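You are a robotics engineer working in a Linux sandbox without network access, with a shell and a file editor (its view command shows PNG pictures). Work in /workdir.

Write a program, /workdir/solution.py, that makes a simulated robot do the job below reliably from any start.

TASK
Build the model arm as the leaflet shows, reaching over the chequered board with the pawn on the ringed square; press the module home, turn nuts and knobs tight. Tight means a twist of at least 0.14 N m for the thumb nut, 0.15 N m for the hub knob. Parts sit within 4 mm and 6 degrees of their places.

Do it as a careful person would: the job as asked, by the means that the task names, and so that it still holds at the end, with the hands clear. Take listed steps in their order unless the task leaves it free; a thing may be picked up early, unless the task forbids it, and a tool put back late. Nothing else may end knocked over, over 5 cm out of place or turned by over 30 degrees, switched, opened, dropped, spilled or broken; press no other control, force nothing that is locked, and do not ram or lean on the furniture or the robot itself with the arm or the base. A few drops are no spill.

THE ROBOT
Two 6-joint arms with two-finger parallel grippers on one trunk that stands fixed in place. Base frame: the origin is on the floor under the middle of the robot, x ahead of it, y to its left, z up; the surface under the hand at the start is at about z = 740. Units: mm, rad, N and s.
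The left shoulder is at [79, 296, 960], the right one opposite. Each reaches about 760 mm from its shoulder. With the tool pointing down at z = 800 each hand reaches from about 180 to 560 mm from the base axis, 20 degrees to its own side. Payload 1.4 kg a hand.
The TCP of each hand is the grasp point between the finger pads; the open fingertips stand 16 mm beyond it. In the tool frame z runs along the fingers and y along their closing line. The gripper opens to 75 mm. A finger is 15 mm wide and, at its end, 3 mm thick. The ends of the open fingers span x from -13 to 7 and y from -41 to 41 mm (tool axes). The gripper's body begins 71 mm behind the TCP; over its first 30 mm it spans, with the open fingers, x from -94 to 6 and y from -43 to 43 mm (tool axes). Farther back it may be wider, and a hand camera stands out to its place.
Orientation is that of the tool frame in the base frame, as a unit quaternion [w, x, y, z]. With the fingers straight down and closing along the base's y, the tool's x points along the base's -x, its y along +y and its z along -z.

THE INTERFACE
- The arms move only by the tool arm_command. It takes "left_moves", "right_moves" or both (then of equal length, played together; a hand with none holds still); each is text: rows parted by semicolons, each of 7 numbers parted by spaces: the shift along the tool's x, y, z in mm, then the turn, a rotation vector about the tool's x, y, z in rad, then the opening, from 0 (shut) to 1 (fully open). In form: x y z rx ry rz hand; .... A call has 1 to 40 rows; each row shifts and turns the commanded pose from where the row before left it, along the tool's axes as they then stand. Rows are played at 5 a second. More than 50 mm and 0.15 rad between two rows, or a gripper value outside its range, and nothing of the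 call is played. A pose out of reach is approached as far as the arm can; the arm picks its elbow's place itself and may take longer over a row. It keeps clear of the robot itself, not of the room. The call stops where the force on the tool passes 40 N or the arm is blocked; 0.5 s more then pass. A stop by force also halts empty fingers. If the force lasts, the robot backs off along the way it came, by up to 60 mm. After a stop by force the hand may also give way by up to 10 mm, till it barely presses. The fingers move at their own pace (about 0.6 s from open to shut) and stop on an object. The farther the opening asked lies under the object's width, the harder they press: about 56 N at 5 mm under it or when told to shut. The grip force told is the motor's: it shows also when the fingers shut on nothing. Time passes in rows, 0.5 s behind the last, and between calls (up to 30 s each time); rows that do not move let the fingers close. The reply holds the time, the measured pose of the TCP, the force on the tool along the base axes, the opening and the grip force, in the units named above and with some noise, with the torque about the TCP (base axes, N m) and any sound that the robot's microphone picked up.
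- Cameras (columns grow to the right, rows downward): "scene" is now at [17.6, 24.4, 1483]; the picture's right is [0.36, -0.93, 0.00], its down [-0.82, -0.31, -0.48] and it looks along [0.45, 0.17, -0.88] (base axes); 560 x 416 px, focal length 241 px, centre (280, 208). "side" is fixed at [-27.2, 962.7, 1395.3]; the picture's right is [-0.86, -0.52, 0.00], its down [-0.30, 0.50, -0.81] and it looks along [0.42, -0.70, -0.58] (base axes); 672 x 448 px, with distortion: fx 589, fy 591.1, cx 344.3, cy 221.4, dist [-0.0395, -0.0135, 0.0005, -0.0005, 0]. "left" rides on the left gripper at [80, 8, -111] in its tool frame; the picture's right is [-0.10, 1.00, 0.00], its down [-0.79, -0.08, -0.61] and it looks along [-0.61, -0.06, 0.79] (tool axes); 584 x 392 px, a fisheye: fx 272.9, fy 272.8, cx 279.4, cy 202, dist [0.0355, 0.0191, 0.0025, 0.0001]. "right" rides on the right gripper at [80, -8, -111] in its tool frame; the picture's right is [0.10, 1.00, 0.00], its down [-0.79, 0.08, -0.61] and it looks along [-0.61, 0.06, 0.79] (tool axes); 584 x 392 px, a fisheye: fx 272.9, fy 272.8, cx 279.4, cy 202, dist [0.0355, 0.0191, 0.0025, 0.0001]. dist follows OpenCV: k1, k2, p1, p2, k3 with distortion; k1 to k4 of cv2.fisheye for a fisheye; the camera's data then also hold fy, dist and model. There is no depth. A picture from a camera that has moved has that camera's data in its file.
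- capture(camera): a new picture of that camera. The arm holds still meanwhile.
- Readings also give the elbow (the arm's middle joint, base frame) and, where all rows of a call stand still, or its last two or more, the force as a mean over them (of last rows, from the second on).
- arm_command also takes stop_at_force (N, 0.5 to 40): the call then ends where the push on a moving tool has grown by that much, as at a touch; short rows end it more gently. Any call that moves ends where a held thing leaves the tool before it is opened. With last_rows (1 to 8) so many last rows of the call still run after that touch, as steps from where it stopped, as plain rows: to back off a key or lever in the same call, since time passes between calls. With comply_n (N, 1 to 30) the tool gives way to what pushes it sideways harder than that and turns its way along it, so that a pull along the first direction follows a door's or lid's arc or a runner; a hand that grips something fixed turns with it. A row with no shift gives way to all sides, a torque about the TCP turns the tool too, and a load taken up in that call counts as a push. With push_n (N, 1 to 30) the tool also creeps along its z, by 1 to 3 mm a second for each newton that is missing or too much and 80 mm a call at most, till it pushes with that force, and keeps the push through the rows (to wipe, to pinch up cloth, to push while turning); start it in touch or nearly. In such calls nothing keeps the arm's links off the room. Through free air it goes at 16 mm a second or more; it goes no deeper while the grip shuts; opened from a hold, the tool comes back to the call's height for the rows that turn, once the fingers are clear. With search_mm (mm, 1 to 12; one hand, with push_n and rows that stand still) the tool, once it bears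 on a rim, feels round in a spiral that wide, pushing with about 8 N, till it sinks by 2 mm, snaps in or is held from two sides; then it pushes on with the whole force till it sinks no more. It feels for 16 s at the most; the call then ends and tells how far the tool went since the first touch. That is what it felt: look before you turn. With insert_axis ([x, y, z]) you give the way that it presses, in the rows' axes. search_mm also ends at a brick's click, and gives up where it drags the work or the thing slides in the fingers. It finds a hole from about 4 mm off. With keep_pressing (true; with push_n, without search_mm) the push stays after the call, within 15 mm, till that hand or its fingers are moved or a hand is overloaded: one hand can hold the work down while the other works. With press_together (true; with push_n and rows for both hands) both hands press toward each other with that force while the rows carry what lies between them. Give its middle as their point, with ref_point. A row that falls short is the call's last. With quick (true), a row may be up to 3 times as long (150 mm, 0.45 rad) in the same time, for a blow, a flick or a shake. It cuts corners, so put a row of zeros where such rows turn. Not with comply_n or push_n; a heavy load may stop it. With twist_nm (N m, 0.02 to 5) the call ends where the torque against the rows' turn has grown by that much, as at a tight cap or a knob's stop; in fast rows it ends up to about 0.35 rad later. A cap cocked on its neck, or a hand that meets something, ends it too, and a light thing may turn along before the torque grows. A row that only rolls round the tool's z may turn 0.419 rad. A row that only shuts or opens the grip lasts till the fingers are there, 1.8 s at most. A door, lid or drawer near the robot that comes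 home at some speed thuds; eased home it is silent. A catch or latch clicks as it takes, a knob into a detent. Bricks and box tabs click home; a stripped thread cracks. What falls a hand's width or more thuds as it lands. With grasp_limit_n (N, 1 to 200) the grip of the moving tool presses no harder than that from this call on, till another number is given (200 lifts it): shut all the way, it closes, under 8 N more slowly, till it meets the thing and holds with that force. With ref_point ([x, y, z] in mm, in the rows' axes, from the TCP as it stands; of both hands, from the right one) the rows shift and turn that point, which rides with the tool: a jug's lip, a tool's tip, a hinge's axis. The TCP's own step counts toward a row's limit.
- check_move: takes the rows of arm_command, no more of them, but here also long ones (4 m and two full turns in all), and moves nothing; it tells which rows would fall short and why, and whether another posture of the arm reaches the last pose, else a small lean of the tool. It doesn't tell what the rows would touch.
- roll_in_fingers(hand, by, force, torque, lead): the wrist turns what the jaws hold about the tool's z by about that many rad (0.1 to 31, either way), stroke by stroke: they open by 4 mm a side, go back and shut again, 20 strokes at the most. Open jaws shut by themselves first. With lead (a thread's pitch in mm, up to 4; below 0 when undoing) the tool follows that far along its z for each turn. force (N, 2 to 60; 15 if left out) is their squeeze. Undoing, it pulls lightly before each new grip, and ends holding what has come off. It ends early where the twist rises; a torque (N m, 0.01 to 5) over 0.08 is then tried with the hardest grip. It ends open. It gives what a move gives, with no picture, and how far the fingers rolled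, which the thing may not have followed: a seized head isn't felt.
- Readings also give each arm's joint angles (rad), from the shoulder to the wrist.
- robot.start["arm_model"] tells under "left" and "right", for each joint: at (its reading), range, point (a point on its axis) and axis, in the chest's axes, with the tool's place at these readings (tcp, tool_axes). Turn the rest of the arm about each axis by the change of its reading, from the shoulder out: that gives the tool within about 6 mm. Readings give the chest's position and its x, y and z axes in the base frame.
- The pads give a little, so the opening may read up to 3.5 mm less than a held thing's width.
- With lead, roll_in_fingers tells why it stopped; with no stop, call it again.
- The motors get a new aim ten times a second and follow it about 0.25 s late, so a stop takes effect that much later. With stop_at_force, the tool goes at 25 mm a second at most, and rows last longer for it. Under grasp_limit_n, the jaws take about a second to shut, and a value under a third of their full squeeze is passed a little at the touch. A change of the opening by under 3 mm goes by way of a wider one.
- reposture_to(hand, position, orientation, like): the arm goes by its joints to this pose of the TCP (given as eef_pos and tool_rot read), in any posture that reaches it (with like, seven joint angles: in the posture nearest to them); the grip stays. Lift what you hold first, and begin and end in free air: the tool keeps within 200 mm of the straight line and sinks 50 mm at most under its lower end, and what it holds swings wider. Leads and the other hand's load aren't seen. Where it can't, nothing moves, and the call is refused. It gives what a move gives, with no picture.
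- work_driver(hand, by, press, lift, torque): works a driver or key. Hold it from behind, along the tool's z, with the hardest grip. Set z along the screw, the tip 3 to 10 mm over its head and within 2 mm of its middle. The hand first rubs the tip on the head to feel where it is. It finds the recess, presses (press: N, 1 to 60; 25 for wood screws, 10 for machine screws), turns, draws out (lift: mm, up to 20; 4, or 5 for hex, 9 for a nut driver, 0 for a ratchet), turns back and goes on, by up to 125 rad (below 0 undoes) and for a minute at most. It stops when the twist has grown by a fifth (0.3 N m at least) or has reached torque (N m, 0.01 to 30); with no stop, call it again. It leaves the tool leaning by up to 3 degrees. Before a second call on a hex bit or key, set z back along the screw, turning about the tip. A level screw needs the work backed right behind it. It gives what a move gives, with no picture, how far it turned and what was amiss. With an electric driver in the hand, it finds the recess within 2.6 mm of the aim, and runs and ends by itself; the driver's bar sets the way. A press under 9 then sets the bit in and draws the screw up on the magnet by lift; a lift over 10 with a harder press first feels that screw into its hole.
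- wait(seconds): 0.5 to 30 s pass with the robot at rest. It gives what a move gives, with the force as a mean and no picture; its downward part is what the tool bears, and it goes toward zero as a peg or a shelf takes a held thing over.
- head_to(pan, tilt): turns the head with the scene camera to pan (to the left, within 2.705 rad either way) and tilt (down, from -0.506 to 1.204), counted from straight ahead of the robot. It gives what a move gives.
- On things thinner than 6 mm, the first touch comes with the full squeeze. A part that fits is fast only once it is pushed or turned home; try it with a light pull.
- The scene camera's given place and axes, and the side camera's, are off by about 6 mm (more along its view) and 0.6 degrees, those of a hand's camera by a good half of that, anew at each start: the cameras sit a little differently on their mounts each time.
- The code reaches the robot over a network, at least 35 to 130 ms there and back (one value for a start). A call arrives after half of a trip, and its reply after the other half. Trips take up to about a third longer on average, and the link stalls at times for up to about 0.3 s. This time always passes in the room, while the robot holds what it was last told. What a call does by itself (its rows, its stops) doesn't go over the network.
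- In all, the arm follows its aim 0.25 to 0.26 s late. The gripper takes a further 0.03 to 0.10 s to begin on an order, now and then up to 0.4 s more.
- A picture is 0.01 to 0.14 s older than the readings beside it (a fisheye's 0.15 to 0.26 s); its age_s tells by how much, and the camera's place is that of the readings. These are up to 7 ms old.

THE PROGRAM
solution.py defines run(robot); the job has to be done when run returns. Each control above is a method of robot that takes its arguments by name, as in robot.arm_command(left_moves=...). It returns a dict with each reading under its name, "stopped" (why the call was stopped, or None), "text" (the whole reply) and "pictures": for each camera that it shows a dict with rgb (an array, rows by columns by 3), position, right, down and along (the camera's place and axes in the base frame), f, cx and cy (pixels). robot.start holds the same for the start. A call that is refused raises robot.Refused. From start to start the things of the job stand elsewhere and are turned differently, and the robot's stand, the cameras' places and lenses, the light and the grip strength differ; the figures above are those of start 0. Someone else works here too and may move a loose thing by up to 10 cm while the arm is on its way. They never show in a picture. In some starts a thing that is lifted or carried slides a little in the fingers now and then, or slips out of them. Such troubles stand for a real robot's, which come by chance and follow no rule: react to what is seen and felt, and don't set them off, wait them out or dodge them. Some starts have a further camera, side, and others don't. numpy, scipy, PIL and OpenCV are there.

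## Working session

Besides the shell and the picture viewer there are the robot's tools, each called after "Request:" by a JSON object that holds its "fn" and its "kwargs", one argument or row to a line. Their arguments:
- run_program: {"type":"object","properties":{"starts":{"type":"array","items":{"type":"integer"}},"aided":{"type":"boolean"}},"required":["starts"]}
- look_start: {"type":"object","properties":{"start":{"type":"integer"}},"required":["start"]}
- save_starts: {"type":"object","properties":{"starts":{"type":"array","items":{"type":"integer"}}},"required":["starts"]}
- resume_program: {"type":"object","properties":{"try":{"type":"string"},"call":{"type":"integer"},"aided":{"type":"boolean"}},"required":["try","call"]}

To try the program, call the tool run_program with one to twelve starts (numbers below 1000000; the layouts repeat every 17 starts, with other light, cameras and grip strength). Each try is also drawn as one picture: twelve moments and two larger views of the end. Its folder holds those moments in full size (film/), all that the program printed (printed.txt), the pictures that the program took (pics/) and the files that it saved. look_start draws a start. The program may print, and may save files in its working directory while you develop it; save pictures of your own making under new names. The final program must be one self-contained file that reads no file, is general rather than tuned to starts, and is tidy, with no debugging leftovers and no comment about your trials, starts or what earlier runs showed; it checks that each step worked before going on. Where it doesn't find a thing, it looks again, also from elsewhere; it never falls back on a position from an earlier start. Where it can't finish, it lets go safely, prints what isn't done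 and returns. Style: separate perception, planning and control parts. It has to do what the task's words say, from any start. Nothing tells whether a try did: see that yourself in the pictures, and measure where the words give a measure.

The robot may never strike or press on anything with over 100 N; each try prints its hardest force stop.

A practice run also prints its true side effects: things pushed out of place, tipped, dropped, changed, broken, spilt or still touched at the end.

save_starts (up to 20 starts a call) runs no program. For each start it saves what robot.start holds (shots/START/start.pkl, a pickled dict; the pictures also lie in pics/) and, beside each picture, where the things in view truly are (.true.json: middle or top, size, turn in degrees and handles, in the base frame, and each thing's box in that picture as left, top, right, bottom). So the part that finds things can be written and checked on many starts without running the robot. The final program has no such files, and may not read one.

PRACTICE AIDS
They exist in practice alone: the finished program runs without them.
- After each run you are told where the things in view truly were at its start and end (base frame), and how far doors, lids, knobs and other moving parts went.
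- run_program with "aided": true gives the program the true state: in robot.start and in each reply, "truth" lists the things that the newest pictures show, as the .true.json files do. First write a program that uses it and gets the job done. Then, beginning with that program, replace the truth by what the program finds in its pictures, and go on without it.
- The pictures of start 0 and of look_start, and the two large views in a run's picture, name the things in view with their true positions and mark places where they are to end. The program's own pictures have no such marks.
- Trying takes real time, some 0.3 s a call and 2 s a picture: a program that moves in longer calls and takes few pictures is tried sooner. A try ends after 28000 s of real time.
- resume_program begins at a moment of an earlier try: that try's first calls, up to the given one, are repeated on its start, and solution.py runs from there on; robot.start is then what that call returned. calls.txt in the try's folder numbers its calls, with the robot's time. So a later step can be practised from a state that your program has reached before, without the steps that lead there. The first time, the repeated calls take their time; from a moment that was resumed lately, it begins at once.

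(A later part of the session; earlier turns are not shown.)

View /workdir/v/a.png

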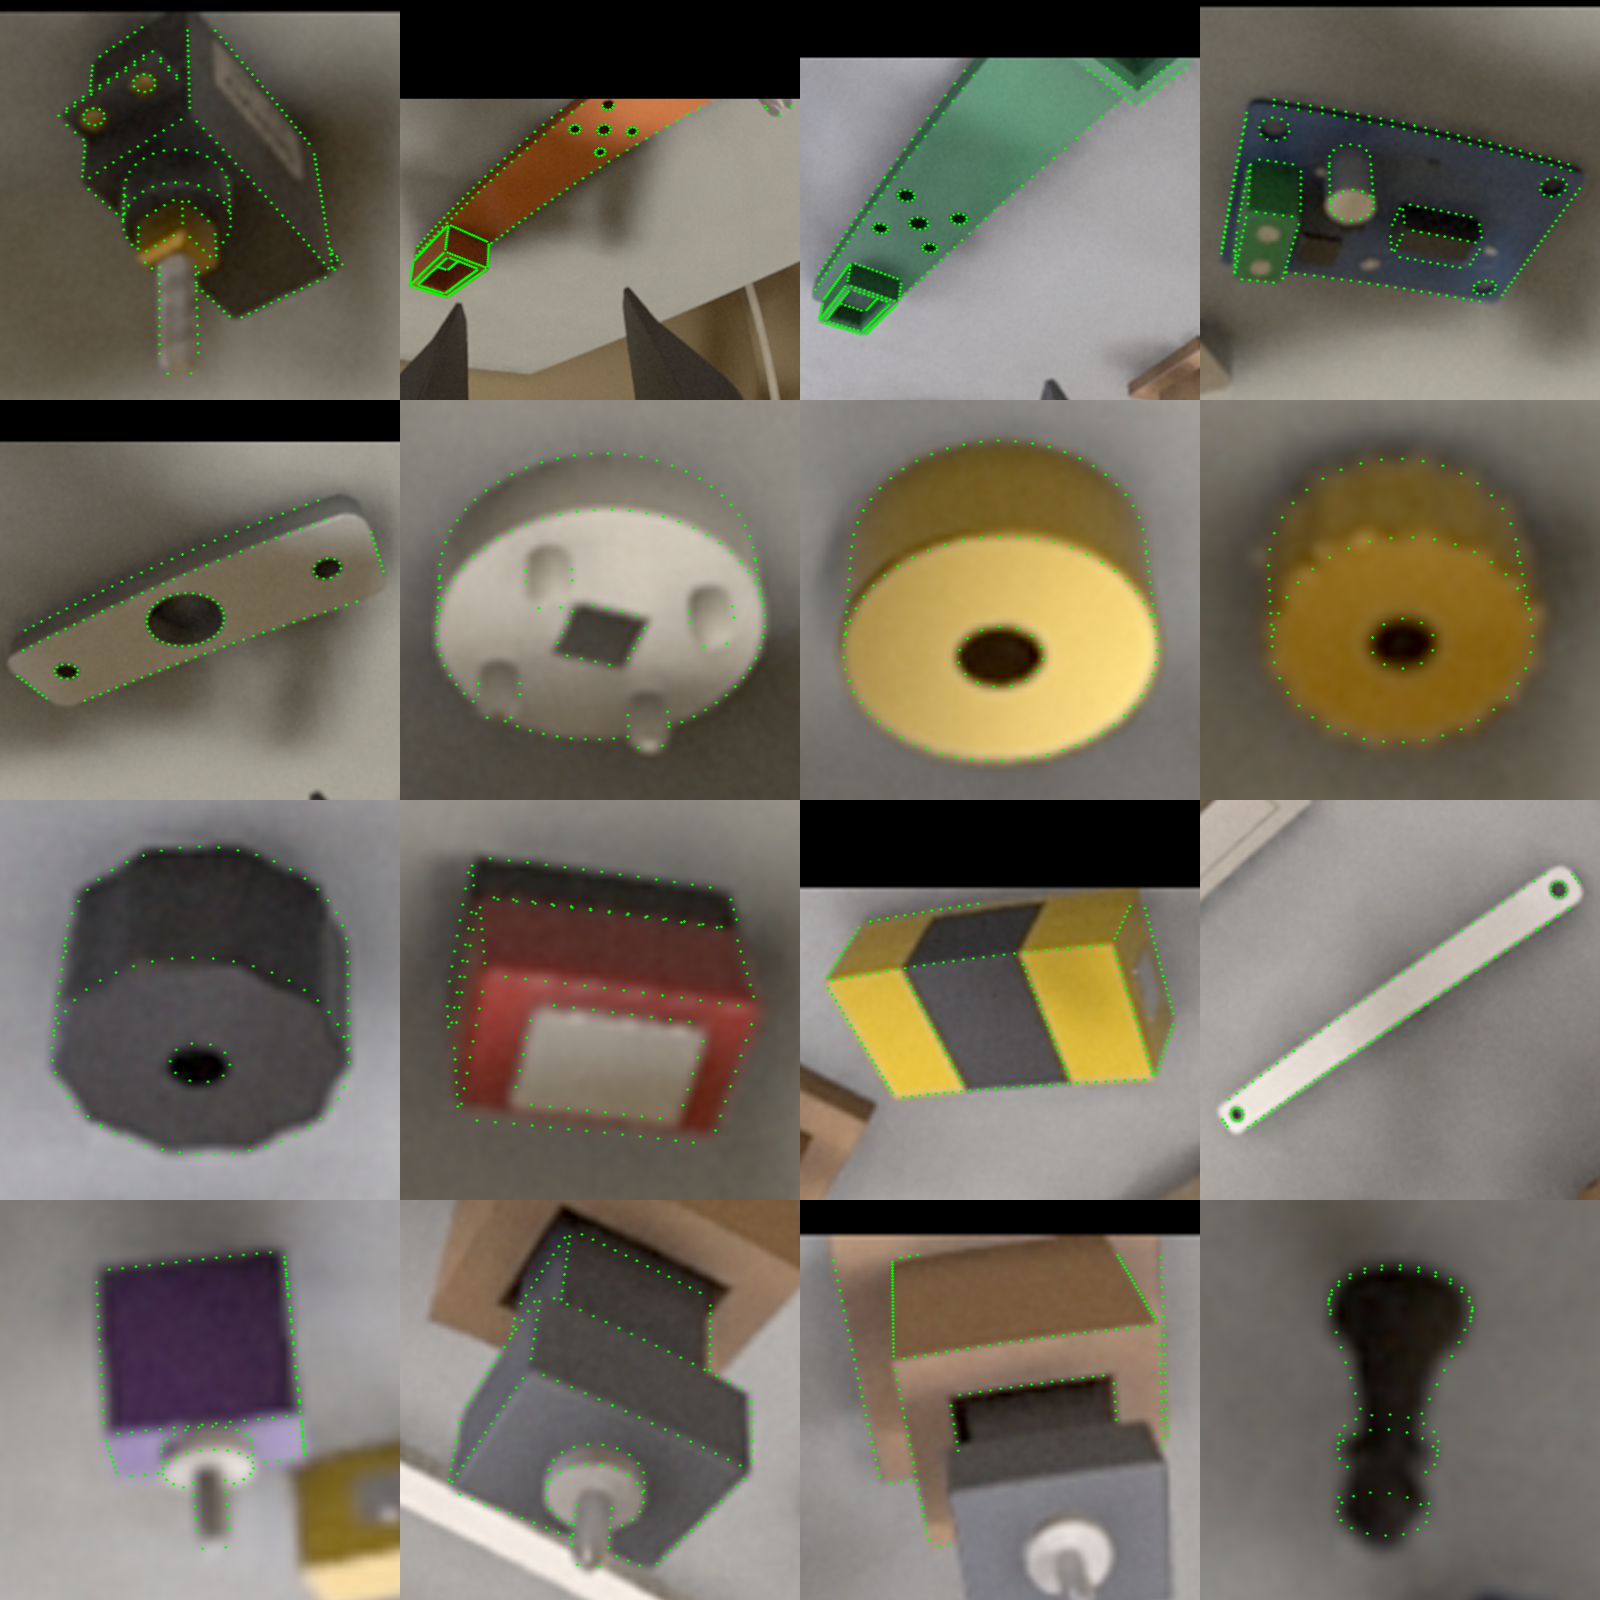

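```bash
cd /workdir && ls -la . src runs && cat src/a_geometry.py src/b_shapes.py src/c_hand.py
```

```text
.:
total 92
drwxr-xr-x  9 agent agent 4096 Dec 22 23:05 .
drwxr-xr-x 22 root  root  4096 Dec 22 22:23 ..
drwxr-xr-x  2 agent agent 4096 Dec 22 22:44 __pycache__
-rw-r--r--  1 agent agent 2043 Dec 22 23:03 calib.py
-rw-r--r--  1 agent agent 1230 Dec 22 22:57 dev.py
-rw-r--r--  1 agent agent 5564 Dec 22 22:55 lib0.py
-rw-r--r--  1 agent agent  734 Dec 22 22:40 mont.py
drwxr-xr-x  2 agent agent 4096 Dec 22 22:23 pics
drwxr-xr-x  8 agent agent 4096 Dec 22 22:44 runs
drwxr-xr-x 19 agent agent 4096 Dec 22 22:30 shots
-rw-r--r--  1 agent agent 3791 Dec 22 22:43 solution.py
drwxr-xr-x  2 agent agent 4096 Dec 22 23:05 src
drwxr-xr-x  3 agent agent 4096 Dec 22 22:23 start0
-rw-r--r--  1 agent agent  639 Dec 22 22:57 t1.py
-rw-r--r--  1 agent agent 1582 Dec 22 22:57 t2.py
-rw-r--r--  1 agent agent 3086 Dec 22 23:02 t3.py
-rw-r--r--  1 agent agent 1255 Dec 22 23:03 t4.py
-rw-r--r--  1 agent agent 1811 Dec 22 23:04 t5.py
-rw-r--r--  1 agent agent 1731 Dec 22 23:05 t6.py
-rw-r--r--  1 agent agent 4078 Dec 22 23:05 t7.py
-rw-r--r--  1 agent agent  263 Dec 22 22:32 up.py
drwxr-xr-x  2 agent agent 4096 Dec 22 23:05 v

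runs:
total 32
drwxr-xr-x 8 agent agent 4096 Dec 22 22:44 .
drwxr-xr-x 9 agent agent 4096 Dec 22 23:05 ..
drwxr-xr-x 3 agent agent 4096 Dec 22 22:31 002_start1
drwxr-xr-x 4 agent agent 4096 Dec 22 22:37 003_start0
drwxr-xr-x 4 agent agent 4096 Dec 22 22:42 004_start0
drwxr-xr-x 4 agent agent 4096 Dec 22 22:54 005_start0
drwxr-xr-x 4 agent agent 4096 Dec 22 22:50 005_start17
drwxr-xr-x 4 agent agent 4096 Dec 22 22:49 005_start34

src:
total 56
drwxr-xr-x 2 agent agent 4096 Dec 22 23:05 .
drwxr-xr-x 9 agent agent 4096 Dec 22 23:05 ..
-rw-r--r-- 1 agent agent 3471 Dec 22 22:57 a_geometry.py
-rw-r--r-- 1 agent agent 9645 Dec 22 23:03 b_shapes.py
-rw-r--r-- 1 agent agent 1188 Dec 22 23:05 c_hand.py
-rw-r--r-- 1 agent agent 8875 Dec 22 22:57 d_vision.py
-rw-r--r-- 1 agent agent 7148 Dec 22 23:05 e_belief.py
-rw-r--r-- 1 agent agent 4310 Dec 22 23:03 f_kinematics.py
"""Builds the model arm kit on its chequered baseboard with a two-armed robot.

Lengths are in mm and angles in rad. A pose is a 4 x 4 matrix. The frame of a
part has its origin under the part's middle or hub, with z up.

The file has five parts: geometry, the kit, perception, planning and control.
"""
import itertools
from dataclasses import dataclass
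from functools import cached_property

import cv2
import numpy as np
from scipy.optimize import linear_sum_assignment
from scipy.spatial import ConvexHull

cv2.setNumThreads(1)

# =============================================================================
# Geometry
# =============================================================================

DEG = np.pi / 180
UP = np.array([0.0, 0.0, 1.0])


def norm(v):
    return np.linalg.norm(v, axis=-1)


def unit(v):
    v = np.asarray(v, float)
    return v / (norm(v)[..., None] + 1e-12)


def wrap(angle, period=2 * np.pi):
    return (angle + period / 2) % period - period / 2


def rotation(vector):
    return cv2.Rodrigues(np.asarray(vector, float))[0]


def rotation_vector(matrix):
    skew = np.array([matrix[2, 1] - matrix[1, 2], matrix[0, 2] - matrix[2, 0],
                     matrix[1, 0] - matrix[0, 1]]) / 2
    cosine = (np.trace(matrix[:3, :3]) - 1) / 2
    if cosine < -0.99:
        return cv2.Rodrigues(np.ascontiguousarray(matrix[:3, :3]))[0].ravel()
    return unit(skew) * np.arctan2(norm(skew), cosine)


def orthonormal(matrix):
    u, _, vt = np.linalg.svd(matrix)
    return u @ vt


def make_pose(position=(0, 0, 0), axes=None):
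    pose = np.eye(4)
    pose[:3, 3] = position
    if axes is not None:
        pose[:3, :3] = axes
    return pose


def level_pose(x=0.0, y=0.0, z=0.0, yaw=0.0):
    return make_pose((x, y, z), rotation((0, 0, yaw)))


def quaternion_pose(position, quaternion):
    w, *vector = quaternion
    return make_pose(position, rotation(unit(vector) * 2 * np.arctan2(norm(vector), w)))


def inverse(pose):
    return make_pose(-pose[:3, 3] @ pose[:3, :3], pose[:3, :3].T)


def transform(pose, points):
    return np.asarray(points, float) @ pose[:3, :3].T + pose[:3, 3]


def yaw_of(pose):
    return np.arctan2(pose[1, 0] - pose[0, 1], pose[0, 0] + pose[1, 1])


def tilt_of(pose):
    return np.arccos(np.clip(pose[2, 2], -1, 1))


def shifted(pose, shift):
    return make_pose(pose[:3, 3] + shift, pose[:3, :3])


def raised(pose, height):
    return shifted(pose, UP * height)


def turned(pose, vector, pivot):
    """The pose after a turn by a rotation vector about a point."""
    turn = rotation(vector)
    return make_pose(pivot - turn @ pivot, turn) @ pose


def stepped(pose, step):
    """The pose after a shift and a turn about its own origin, both in outer axes."""
    return make_pose(pose[:3, 3] + step[:3], rotation(step[3:]) @ pose[:3, :3])


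def step_between(start, end):
    return np.r_[end[:3, 3] - start[:3, 3], rotation_vector(end[:3, :3] @ start[:3, :3].T)]


def step_carrier(lever):
    """Matrix that refers a small step to a point which lies `lever` farther on."""
    carrier = np.eye(6)
    carrier[:3, 3:] = np.cross(np.eye(3), lever).T
    return carrier


def spread(shift, turn_deg, axes=None):
    """Covariance of a step, from standard deviations along and about some axes."""
    sigma = np.r_[np.ones(3) * shift, np.ones(3) * turn_deg * DEG]
    basis = np.kron(np.eye(2), np.eye(3) if axes is None else axes[:3, :3])
    return basis @ np.diag(sigma ** 2) @ basis.T
# =============================================================================
# The kit: shapes of the parts
# =============================================================================

EDGE_SPACING = 1.6
PLANES_PER_SOLID = 14


class Shape:
    """Convex solids, with the edges by which a camera can tell where they are.

    An edge sample is a row of: point (3), tangent (3), direction to the
    brighter side or zeros (3), weight. A cone is a row of: the middles of its
    two ends (6), their radii (2), weight; its outline depends on the view.
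    """

    def __init__(self, solids=(), edges=(), cones=()):
        self.solids = [np.asarray(corners, float) for corners in solids]
        self.edges = np.reshape(edges, (-1, 10))
        self.cones = np.reshape(cones, (-1, 9))

    def __add__(self, other):
        return joined([self, other])

    @cached_property
    def planes(self):
        """For each solid the rows (n, d) such that n.x + d <= 0 inside."""
        planes = np.tile([0.0, 0.0, 0.0, -1e3], (len(self.solids), PLANES_PER_SOLID, 1))
        for rows, corners in zip(planes, self.solids):
            faces = np.unique(ConvexHull(corners).equations.round(4), axis=0)
            rows[:len(faces)] = faces
        return planes

    @cached_property
    def corners(self):
        return np.concatenate(self.solids)

    @cached_property
    def bounds(self):
        """For each solid its lowest and highest coordinates."""
        return np.reshape([(c.min(0), c.max(0)) for c in self.solids], (-1, 2, 3))

    @cached_property
    def height(self):
        return self.corners[:, 2].max()

    @cached_property
    def middle(self):
        return (self.corners.min(0) + self.corners.max(0)) / 2

    @cached_property
    def radius(self):
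        return norm((self.corners - self.middle)[:, :2]).max()

    def at(self, pose):
        axes = pose[:3, :3].T
        edges, cones = self.edges, self.cones
        moved = Shape([transform(pose, corners) for corners in self.solids],
                      np.c_[transform(pose, edges[:, :3]), edges[:, 3:6] @ axes,
                            edges[:, 6:9] @ axes, edges[:, 9]],
                      np.c_[transform(pose, cones[:, :3]), transform(pose, cones[:, 3:6]),
                            cones[:, 6:]])
        moved.planes = self.planes @ inverse(pose)
        return moved

    def edges_from(self, eye):
        """All edge samples, with the outlines that the cones show to this eye."""
        foot, top = self.cones[:, :3], self.cones[:, 3:6]
        foot_radius, top_radius, weight = self.cones[:, 6:].T
        length, axis = norm(top - foot), unit(top - foot)
        along = ((eye - foot) * axis).sum(1)
        across = eye - foot - along[:, None] * axis
        cosine = (foot_radius + (top_radius - foot_radius) * along / length) / (norm(across) + 1e-9)
        counts = np.where(np.abs(cosine) < 0.9, np.maximum(length / EDGE_SPACING - 0.37, 1), 0).astype(int)
        cone = np.repeat(np.arange(len(counts)), counts)
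        share = ((np.cumsum(counts)[cone] - np.arange(len(cone))) / (counts[cone] + 1))[:, None]
        rows = [self.edges]
        for side in (-1, 1):
            sine = side * np.sqrt(np.maximum(1 - cosine ** 2, 0))
            out = cosine[:, None] * unit(across) + sine[:, None] * np.cross(axis, unit(across))
            start = (foot + out * foot_radius[:, None])[cone]
            span = (top + out * top_radius[:, None])[cone] - start
            rows.append(np.c_[start + share * span, unit(span), 0 * span, weight[cone]])
        return np.concatenate(rows)

    def hides(self, points, eye, margin):
        """Which points the solids, grown by a margin, hide from the eye."""
        to_solid = self.bounds.mean(1) - eye
        reach = norm(self.bounds[:, 1] - self.bounds[:, 0]) / 2 + 2 * abs(margin)
        passing = (to_solid ** 2).sum(1) - (unit(points - eye) @ to_solid.T) ** 2
        point, solid = np.nonzero(passing < reach ** 2)
        planes = self.planes[solid]
        at_point = np.einsum("nkj,nj->nk", planes[..., :3], points[point]) + planes[..., 3] - margin
        at_eye = (self.planes @ np.r_[eye, 1])[solid] - margin
        crossing = at_point / (at_point - at_eye + 1e-12)
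        enters = np.where(at_point > 0, np.where(at_eye > 0, 2, crossing), 0).max(1)
        leaves = np.where(at_eye > 0, crossing, 1).min(1).clip(max=1)
        return np.isin(np.arange(len(points)), point[enters < leaves])

    def clearance(self, points, enough):
        """A lower bound of the least distance of the points from the solids, up to `enough`."""
        least = enough
        close = ((self.bounds[:, 0] < points.max(0) + enough)
                 & (self.bounds[:, 1] > points.min(0) - enough)).all(1)
        for planes, (low, high) in zip(self.planes[close], self.bounds[close]):
            near = points[((points > low - enough) & (points < high + enough)).all(1)]
            if len(near):
                least = min(least, (near @ planes[:, :3].T + planes[:, 3]).max(1).min())
        return least


def joined(shapes):
    shapes = list(shapes) or [Shape()]
    whole = Shape([corners for shape in shapes for corners in shape.solids],
                  np.concatenate([shape.edges for shape in shapes]),
                  np.concatenate([shape.cones for shape in shapes]))
    whole.planes = np.concatenate([shape.planes for shape in shapes])
    return whole


def line(start, end, weight=1.0, brighter=(0, 0, 0), spacing=EDGE_SPACING):
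    start, end = np.asarray(start, float), np.asarray(end, float)
    length = norm(end - start)
    count = int(np.clip(length / spacing - 0.37, 1, 24 + length / 12.1))
    points = start + np.outer(np.arange(1, count + 1) / (count + 1), end - start)
    return Shape(edges=np.c_[points, np.tile(np.r_[unit(end - start), brighter, weight],
                                             (count, 1))])


def circle(x, y, z, diameter, weight=1.0, outside=0):
    """A level circle; `outside` is 1 where it is brighter outside, -1 where darker."""
    count = max(10, int(np.pi * diameter / EDGE_SPACING))
    angle = np.arange(count) * 2 * np.pi / count
    out = np.c_[np.cos(angle), np.sin(angle), np.zeros(count)]
    return Shape(edges=np.c_[(x, y, z) + out * diameter / 2, np.cross(UP, out), out * outside,
                             np.full(count, weight)])


def rectangle_corners(x, y, z, length, width):
    return np.array([(x + a * length / 2, y + b * width / 2, z)
                     for a, b in ((1, 1), (-1, 1), (-1, -1), (1, -1))])


def rectangle(x, y, z, length, width, weight=1.0, outside=0, rounding=0.0):
    corners = rectangle_corners(x, y, z, length, width)
    sides = zip(corners, np.roll(corners, -1, 0))
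    return joined(line(a + unit(b - a) * rounding, b - unit(b - a) * rounding, weight,
                       np.cross(unit(b - a), UP) * outside) for a, b in sides)


def block(x, y, length, width, low, high):
    """A box without edges."""
    return Shape([np.r_[rectangle_corners(x, y, low, length, width),
                        rectangle_corners(x, y, high, length, width)]])


def box(x, y, length, width, low, high, weight=1.0, rounding=0.0):
    shape = (block(x, y, length, width, low, high)
             + rectangle(x, y, high, length, width, weight, rounding=rounding)
             + rectangle(x, y, low, length, width, weight / 2, rounding=rounding))
    if not rounding:
        shape += joined(line(corner, corner + UP * (high - low), weight)
                        for corner in rectangle_corners(x, y, low, length, width))
    return shape


def pocket(x, y, length, width, wall, low, high):
    """Four walls round an opening of this length and width."""
    outer = box(x, y, length + 2 * wall, width + 2 * wall, low, high)
    shape = Shape(edges=outer.edges) + rectangle(x, y, high, length, width)
    for side in (-1, 1):
        shape += block(x + side * (length + wall) / 2, y, wall, width + 2 * wall, low, high)
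        shape += block(x, y + side * (width + wall) / 2, length + 2 * wall, wall, low, high)
    return shape + rectangle(x, y, low, length, width, 0.3)


def cone(x, y, low, high, low_diameter, high_diameter, weight=1.0):
    angle = np.arange(12) * np.pi / 6
    out = np.c_[np.cos(angle), np.sin(angle), np.zeros(12)]
    return Shape([np.r_[(x, y, low) + out * low_diameter / 2,
                        (x, y, high) + out * high_diameter / 2]],
                 cones=[x, y, low, x, y, high, low_diameter / 2, high_diameter / 2, weight])


def cylinder(x, y, diameter, low, high, weight=1.0):
    return (cone(x, y, low, high, diameter, diameter, weight)
            + circle(x, y, high, diameter, weight) + circle(x, y, low, diameter, weight / 2))


def pin(x, y, diameter, low, high, weight=1.0):
    """A cylinder with a blunt point."""
    shoulder = high - diameter / 3
    return (cone(x, y, low, shoulder, diameter, diameter, weight)
            + cone(x, y, shoulder, high, diameter, diameter / 2, weight))


def hole(x, y, z, diameter):
    return circle(x, y, z, diameter, 1.5)


def four(x, y):
    return itertools.product((-x, x), (-y, y))


def chequer(x, y, z, square):
    """The lines between the squares of a chessboard with its middle at x, y."""
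    shapes = []
    for row, column in itertools.product(range(8), range(1, 8)):
        sign = 1 if (row + column) % 2 else -1
        a, b = (column - 4) * square, (row - 4) * square
        shapes.append(line((x + a, y + b, z), (x + a, y + b + square, z), 2, (sign, 0, 0), 5))
        shapes.append(line((x + b, y + a, z), (x + b + square, y + a, z), 2, (0, sign, 0), 5))
    return joined(shapes)
# The robot's hand, in its tool frame. A finger's cross-sections are given as z,
# x of the back edge, and y of the inner and outer face beyond half the opening.
FINGER_FRONT = 6.6
FINGER_SECTIONS = ((15.8, -7, 0.3, 3.2), (-8, -29, 0.8, 6.9), (-36, -55, 2, 18.5),
                   (-58, -92, 2.5, 22), (-72, -92, 2.5, 22))
FINGERTIP = 16.0
FULL_OPENING = 75.0


def hand_shape(opening):
    solids = [[(x, side * (opening / 2 + y), z) for z, back, *faces in pair
               for x in (FINGER_FRONT, back) for y in faces]
              for side in (-1, 1) for pair in itertools.pairwise(FINGER_SECTIONS)]
    return Shape(solids) + block(-43, 0, 102, 90, -101, -58)


def finger_outline(opening):
    """The edges of the fingers that their own camera sees against the table."""
    segments = (((-4.1, -0.8, 13), (-42.5, 2.2, -22), 1), ((6.6, 3.14, 13), (6.6, 6.17, -4), 2),
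                ((6.6, 7.65, -12), (6.6, 19.3, -40), 1), ((6.6, 0.94, 15.3), (6.6, 2.14, 15.3), 6))
    apart = np.array([0, opening / 2, 0])
    return joined(line((start + apart) * (1, side, 1), (end + apart) * (1, side, 1), weight)
                  for side in (-1, 1) for start, end, weight in segments)
```

```bash
cd /workdir && cat src/d_vision.py src/e_belief.py
```

```text
# =============================================================================
# Perception: fitting shapes to pictures
# =============================================================================

EDGE_SIGMA = 0.6
EDGE_DIRECTIONS = 12


class View:
    """A picture, the pose of its camera and the things known to be in the way."""

    def __init__(self, picture, pose=None):
        self.image = picture["rgb"].astype(np.float32)
        self.focal = np.array([picture["f"], picture.get("fy", picture["f"])])
        self.centre = np.array([picture["cx"], picture["cy"]]) - PIXEL_ORIGIN
        self.fisheye = picture.get("model") == "fisheye"
        self.distortion = np.asarray(picture.get("dist", np.zeros(4)), float)
        axes = orthonormal(np.transpose([picture[key] for key in ("right", "down", "along")]))
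        self.pose = make_pose(picture["position"], axes) if pose is None else pose
        self.hand = Shape()

    @property
    def eye(self):
        return self.pose[:3, 3]

    def project(self, points):
        local = (points - self.eye) @ self.pose[:3, :3]
        if self.fisheye:
            across = norm(local[..., :2]) + 1e-9
            angle = np.arctan2(across, local[..., 2])
            scale = angle * np.polyval(np.r_[self.distortion[::-1], 1], angle ** 2) / across
        else:
            scale = 1 / np.maximum(local[..., 2], 1e-3)
        return self.centre + self.focal * local[..., :2] * scale[..., None]

    def pixel_rates(self, points):
        """Pixels per mm of each point's motion along the three axes, as N x 3 x 2."""
        return (self.project(points[:, None] + 0.01 * np.eye(3))
                - self.project(points)[:, None]) / 0.01

    def contains(self, pixels, border=4):
        size = np.array(self.image.shape[1::-1])
        inside = ((pixels > border) & (pixels < size - 1 - border)).all(-1)
        return inside & (norm(pixels - self.centre) < LENS_CIRCLE - border) if self.fisheye else inside

    def colours(self, pixels, interpolation=cv2.INTER_LINEAR):
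        return cv2.remap(self.image, pixels.astype(np.float32), None, interpolation,
                         borderMode=cv2.BORDER_REPLICATE)

    @cached_property
    def grain(self):
        """The typical size of the colour slope where there is no edge."""
        smooth = cv2.GaussianBlur(self.image, (0, 0), 0.8)
        return 0.25 + 1.5 * np.percentile(norm(smooth[20:300, 62:-58] - smooth[20:300, 60:-60]) / 2, 35)

    @cached_property
    def edge_maps(self):
        """For each direction of an edge's normal, how clearly (0 to 1) each pixel shows one."""
        smooth = cv2.GaussianBlur(self.image, (0, 0), 0.8)
        dx, dy = (cv2.Sobel(smooth, cv2.CV_32F, a, 1 - a, scale=1 / 8) for a in (1, 0))
        xx, xy, yy = (cv2.transform(a * b, np.ones((1, 3))) for a, b in ((dx, dx), (dx, dy), (dy, dy)))
        around = cv2.dilate(xx + yy, np.ones((3, 3)))
        floor = np.float32((2.5 * self.grain) ** 2) + 0.3 * (xx + yy) + 0.7 * around
        maps = []
        for angle in np.arange(EDGE_DIRECTIONS, dtype=np.float32) * (2 * np.pi / EDGE_DIRECTIONS):
            aligned = (xx - yy) * np.cos(angle) + 2 * xy * np.sin(angle)
            maps.append(np.maximum(2 * aligned - xx - yy, 0) / floor)
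        return np.array(maps)

    def visible_edges(self, shape, others):
        """The edge samples of a placed shape that show, with their pixels and normals."""
        edges = shape.edges_from(self.eye)
        edges = edges[self.contains(self.project(edges[:, :3]))]
        for blocker, margin in ((self.hand, 1.2), (shape, -0.05), (others, -0.3)):
            edges = edges[~blocker.hides(edges[:, :3], self.eye, margin)]
        pixels = self.project(edges[:, :3])
        along = unit(self.project(edges[:, :3] + 0.1 * edges[:, 3:6]) - pixels)
        return edges, pixels, along[:, ::-1] * (1, -1)

    def nearest_edges(self, edges, pixels, normals, reach):
        """How far along its normal each sample finds an edge, and how clear (0 to 1) that is."""
        offsets = np.arange(-reach - 1.5, reach + 1.6, 0.5)
        path = pixels[:, None] + normals[:, None] * offsets[:, None]
        along = (normals[:, ::-1] * (1, -1))[:, None]
        profile = sum(self.colours(path + along * aside, cv2.INTER_CUBIC)
                      for aside in (-1.2, 0, 1.2)) / 3
        slope = (profile[:, 4:] + profile[:, 3:-1] - profile[:, 1:-3] - profile[:, :-4]) / 3
        strength = norm(slope)
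        brighter = ((self.project(edges[:, :3] + 0.1 * edges[:, 6:9]) - pixels) * normals).sum(1)
        before, here, after = strength[:, :-2], strength[:, 1:-1], strength[:, 2:]
        offsets = offsets[3:-3]
        peak = (here >= before) & (here > after) & (here > 2 * self.grain)
        peak &= slope[:, 1:-1].sum(2) * brighter[:, None] >= 0
        best = (peak * np.sqrt(here) * np.exp(-(offsets / reach) ** 2)).argmax(1)
        before, here, after, peak = (a[np.arange(len(best)), best]
                                     for a in (before, here, after, peak))
        fraction = np.clip((after - before) / (2 * here - before - after + 1e-6), -1, 1)
        return offsets[best] + fraction / 4, peak * here ** 2 / (here ** 2 + (4 * self.grain) ** 2)


PIXEL_ORIGIN = 0.0
LENS_CIRCLE = 312


@dataclass
class Fit:
    pose: np.ndarray
    covariance: np.ndarray
    support: float
    samples: int


def match_edges(view, shape, pose, others, reach):
    """Pairs of model points and picture edges: points, normals, places, clarity, weights."""
    edges, pixels, normals = view.visible_edges(shape.at(pose), others)
    offsets = clarity = np.zeros(0)
    if len(edges):
        offsets, clarity = view.nearest_edges(edges, pixels, normals, reach)
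    return (transform(inverse(pose), edges[:, :3]), normals, (pixels * normals).sum(1) + offsets,
            clarity, edges[:, 9])


def refine(views, shape, prior, covariance, others=Shape(), start=None, reaches=(3, 2, 1.5)):
    """The pose near the prior at which the shape's edges lie on those of the pictures."""
    pose = prior if start is None else start
    stiffness = np.linalg.inv(covariance)
    for reach in reaches:
        matches = [match_edges(view, shape, pose, others, reach) for view in views]
        for scale in (0.6 * reach, 0.4 * reach, 0.3 * reach):
            normal, pull = stiffness.copy(), stiffness @ step_between(pose, prior)
            agreed = total = 0.0
            for view, (local, normals, places, clarity, weights) in zip(views, matches):
                points = transform(pose, local)
                error = places - (view.project(points) * normals).sum(1)
                rates = np.einsum("nij,nj->ni", view.pixel_rates(points), normals)
                rows = np.c_[rates, np.cross(points - pose[:3, 3], rates)]
                trust = weights * clarity / (1 + (error / scale) ** 2) ** 1.5 / EDGE_SIGMA ** 2
                normal += rows.T @ (rows * trust[:, None])
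                pull += rows.T @ (trust * error)
                agreed += (weights * np.sqrt(clarity) * np.exp(-(error / 0.9) ** 2)).sum()
                total += weights.sum()
            pose = stepped(pose, np.linalg.solve(normal, pull))
    return Fit(pose, np.linalg.inv(normal), agreed / (total + 3), sum(len(m[0]) for m in matches))


def edge_scores(view, shape, shifts, others, most=160):
    """How well a placed shape lies on the picture's edges after each of some shifts."""
    edges, pixels, normals = view.visible_edges(shape, others)
    if len(edges) < 8:
        return np.zeros(len(shifts))
    keep = np.unique(np.linspace(0, len(edges) - 1, most).astype(int))
    edges, pixels, normals = edges[keep], pixels[keep], normals[keep]
    turn = np.arctan2(normals[:, 1], normals[:, 0]) / np.pi
    direction = np.rint(turn * EDGE_DIRECTIONS).astype(int) % EDGE_DIRECTIONS
    moved = np.rint(pixels[:, None] + shifts @ view.pixel_rates(edges[:, :3])).astype(int)
    height, width = view.image.shape[:2]
    shown = view.edge_maps[direction[:, None], moved[..., 1].clip(0, height - 1),
                           moved[..., 0].clip(0, width - 1)]
    return edges[:, 9] @ shown / (edges[:, 9].sum() + 3)


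def disc(radius, step, axes=np.eye(3)[:2]):
    """A grid of shifts within a circle, in the plane of two axes."""
    ticks = np.arange(-int(radius / step), int(radius / step) + 1) * step
    grid = np.stack(np.meshgrid(ticks, ticks), -1).reshape(-1, 2)
    return grid[norm(grid) <= radius] @ np.asarray(axes)


def best_starts(view, shape, poses, shifts, others, count=3):
    """The most promising of the poses, each at its best shift."""
    ranked = []
    for pose in poses:
        scores = edge_scores(view, shape.at(pose), shifts, others)
        ranked.append((scores.max(), shifted(pose, shifts[scores.argmax()])))
    return [pose for _, pose in sorted(ranked, key=lambda entry: -entry[0])[:count]]
# =============================================================================
# Perception: where the hands and the parts are believed to be
# =============================================================================

SIDES = ("left", "right")
TABLE_Z = 740.0

# How far an arm's true pose may be from its reading, as standard deviations.
JOINT_OFFSET = np.full(6, 2.0) * DEG
JOINT_SAG = np.array([0.01, 0.1, 0.2, 0.8, 0.8, 0.5]) * DEG
JOINT_PLAY = np.array([0.08, 0.03, 0.03, 0.04, 0.06, 0.06]) * DEG
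BASE_ERROR = np.r_[6, 6, 5, np.array([0.6, 0.9, 0.5]) * DEG]
LOCAL_ERROR = np.r_[0.6, 0.6, 0.6, np.full(3, 0.13) * DEG]
ARM_ERRORS = np.r_[JOINT_OFFSET, JOINT_SAG, JOINT_PLAY, BASE_ERROR, LOCAL_ERROR]
PLAY_TRAVEL = 0.002


@dataclass
class Posture:
    """An arm as its motors tell it; `play` is the way (-1 to 1) that each joint went last."""
    pose: np.ndarray
    joints: np.ndarray
    play: np.ndarray


class Belief:
    """A Kalman filter over the errors of the arms' readings and the poses of things.

    A thing's pose is kept in the base frame or, if it rides on a hand as a
    camera or a held part does, in that hand's tool frame.
    """

    def __init__(self, kinematics):
        self.kinematics = kinematics
        self.postures, self.poses, self.carriers = {}, {}, {}
        self.errors = {side: np.zeros(len(ARM_ERRORS)) for side in SIDES}
        self.rows = {side: np.arange(len(ARM_ERRORS)) + i * len(ARM_ERRORS)
                     for i, side in enumerate(SIDES)}
        self.covariance = np.diag(np.tile(ARM_ERRORS, 2) ** 2)
        self._terms = {}

    def _error_terms(self, side, posture):
        arm = self.kinematics[side]
        jacobian, load = arm.jacobian_and_load(posture.joints)
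        return np.c_[jacobian, jacobian * load, jacobian * posture.play,
                     step_carrier(posture.pose[:3, 3] - arm.base), np.eye(6)]

    def posture_after(self, side, pose, joints):
        last = self.postures.get(side, Posture(pose, joints, np.zeros(6)))
        return Posture(pose, joints, (last.play + (joints - last.joints) / PLAY_TRAVEL).clip(-1, 1))

    def arm_moved(self, side, pose, joints):
        posture = self.posture_after(side, pose, joints)
        step = step_between(self.postures.get(side, posture).pose, pose)
        travel = norm(step[:3]) + 150 * norm(step[3:])
        kept = np.exp(-travel / 200 - 0.04 * min(travel, 1))
        local = self.rows[side][-6:]
        self.errors[side][-6:] *= kept
        self.covariance[local] *= kept
        self.covariance[:, local] *= kept
        self.covariance[local, local] += (1 - kept ** 2) * LOCAL_ERROR ** 2
        self.postures[side] = posture
        self._terms[side] = self._error_terms(side, posture)

    def tool(self, side):
        return stepped(self.postures[side].pose, self._terms[side] @ self.errors[side])

    def reading_for(self, side, tool):
        """The pose that the arm will read when its tool truly has this pose."""
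        reading = stepped(tool, -self._terms[side] @ self.errors[side])
        for _ in range(2):
            joints = self.kinematics[side].joints(reading)
            if not np.isnan(joints).any():
                terms = self._error_terms(side, self.posture_after(side, reading, joints))
                reading = stepped(tool, -terms @ self.errors[side])
        return reading

    def pose(self, thing):
        side = self.carriers.get(thing)
        return self.tool(side) @ self.poses[thing] if side else self.poses[thing]

    def _rates(self, thing, point):
        """The step of a thing or a hand, referred to a point, per unit of each state."""
        rates = np.zeros((6, len(self.covariance)))
        if thing in SIDES:
            lever = point - self.tool(thing)[:3, 3]
            rates[:, self.rows[thing]] = step_carrier(lever) @ self._terms[thing]
        elif thing is not None:
            side = self.carriers.get(thing)
            axes = self.tool(side)[:3, :3] if side else np.eye(3)
            rates = self._rates(side, point)
            rates[:, self.rows[thing]] = (step_carrier(point - self.pose(thing)[:3, 3])
                                          @ np.kron(np.eye(2), axes))
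        return rates

    def put(self, thing, pose, doubt, moves_with=None, carrier=None):
        """Sets a thing's pose in the base frame; it shares the error of `moves_with`."""
        if thing not in self.rows:
            self.rows[thing] = len(self.covariance) + np.arange(6)
            self.covariance = np.pad(self.covariance, (0, 6))
        frame = self.tool(carrier) if carrier else np.eye(4)
        to_frame = np.kron(np.eye(2), frame[:3, :3].T)
        rates = to_frame @ (self._rates(moves_with, pose[:3, 3]) - self._rates(carrier, pose[:3, 3]))
        rows = self.rows[thing]
        self.covariance[rows] = rates @ self.covariance
        self.covariance[:, rows] = self.covariance @ rates.T
        self.covariance[np.ix_(rows, rows)] += to_frame @ doubt @ to_frame.T
        self.poses[thing], self.carriers[thing] = inverse(frame) @ pose, carrier

    def loosen(self, things, doubt, pivot=None):
        """The things may have moved, as one, by a step with this covariance about a point."""
        pivot = self.pose(things[0])[:3, 3] if pivot is None else pivot
        effect = np.zeros((len(self.covariance), 6))
        for thing in things:
            side = self.carriers.get(thing)
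            axes = self.tool(side)[:3, :3] if side else np.eye(3)
            effect[self.rows[thing]] = (np.kron(np.eye(2), axes.T)
                                        @ step_carrier(self.pose(thing)[:3, 3] - pivot))
        self.covariance += effect @ doubt @ effect.T

    def doubt(self, thing, observer):
        """Covariance of the thing's pose relative to a camera, a hand or another thing."""
        point = self.pose(thing)[:3, 3]
        rates = self._rates(thing, point) - self._rates(observer, point)
        return rates @ self.covariance @ rates.T

    def learn(self, thing, observer, doubt_before, pose, doubt_after):
        """Takes in a better estimate of the thing's pose as the observer finds it."""
        point = self.pose(thing)[:3, 3]
        rates = self._rates(thing, point) - self._rates(observer, point)
        gain = np.linalg.solve(doubt_before, rates @ self.covariance).T
        change = gain @ step_between(self.pose(thing), pose)
        self.covariance -= gain @ (doubt_before - doubt_after) @ gain.T
        self.covariance = (self.covariance + self.covariance.T) / 2
        for key, rows in self.rows.items():
            if key in SIDES:
                self.errors[key] += change[rows]
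            else:
                self.poses[key] = stepped(self.poses[key], change[rows])

    def measure(self, thing, observer, pose, noise):
        """Takes in a measurement of the thing's pose relative to the observer."""
        before = self.doubt(thing, observer) + spread(0.01, 0.01)
        gain = before @ np.linalg.inv(before + noise)
        found = stepped(self.pose(thing), gain @ step_between(self.pose(thing), pose))
        self.learn(thing, observer, before, found, before - gain @ before)
```

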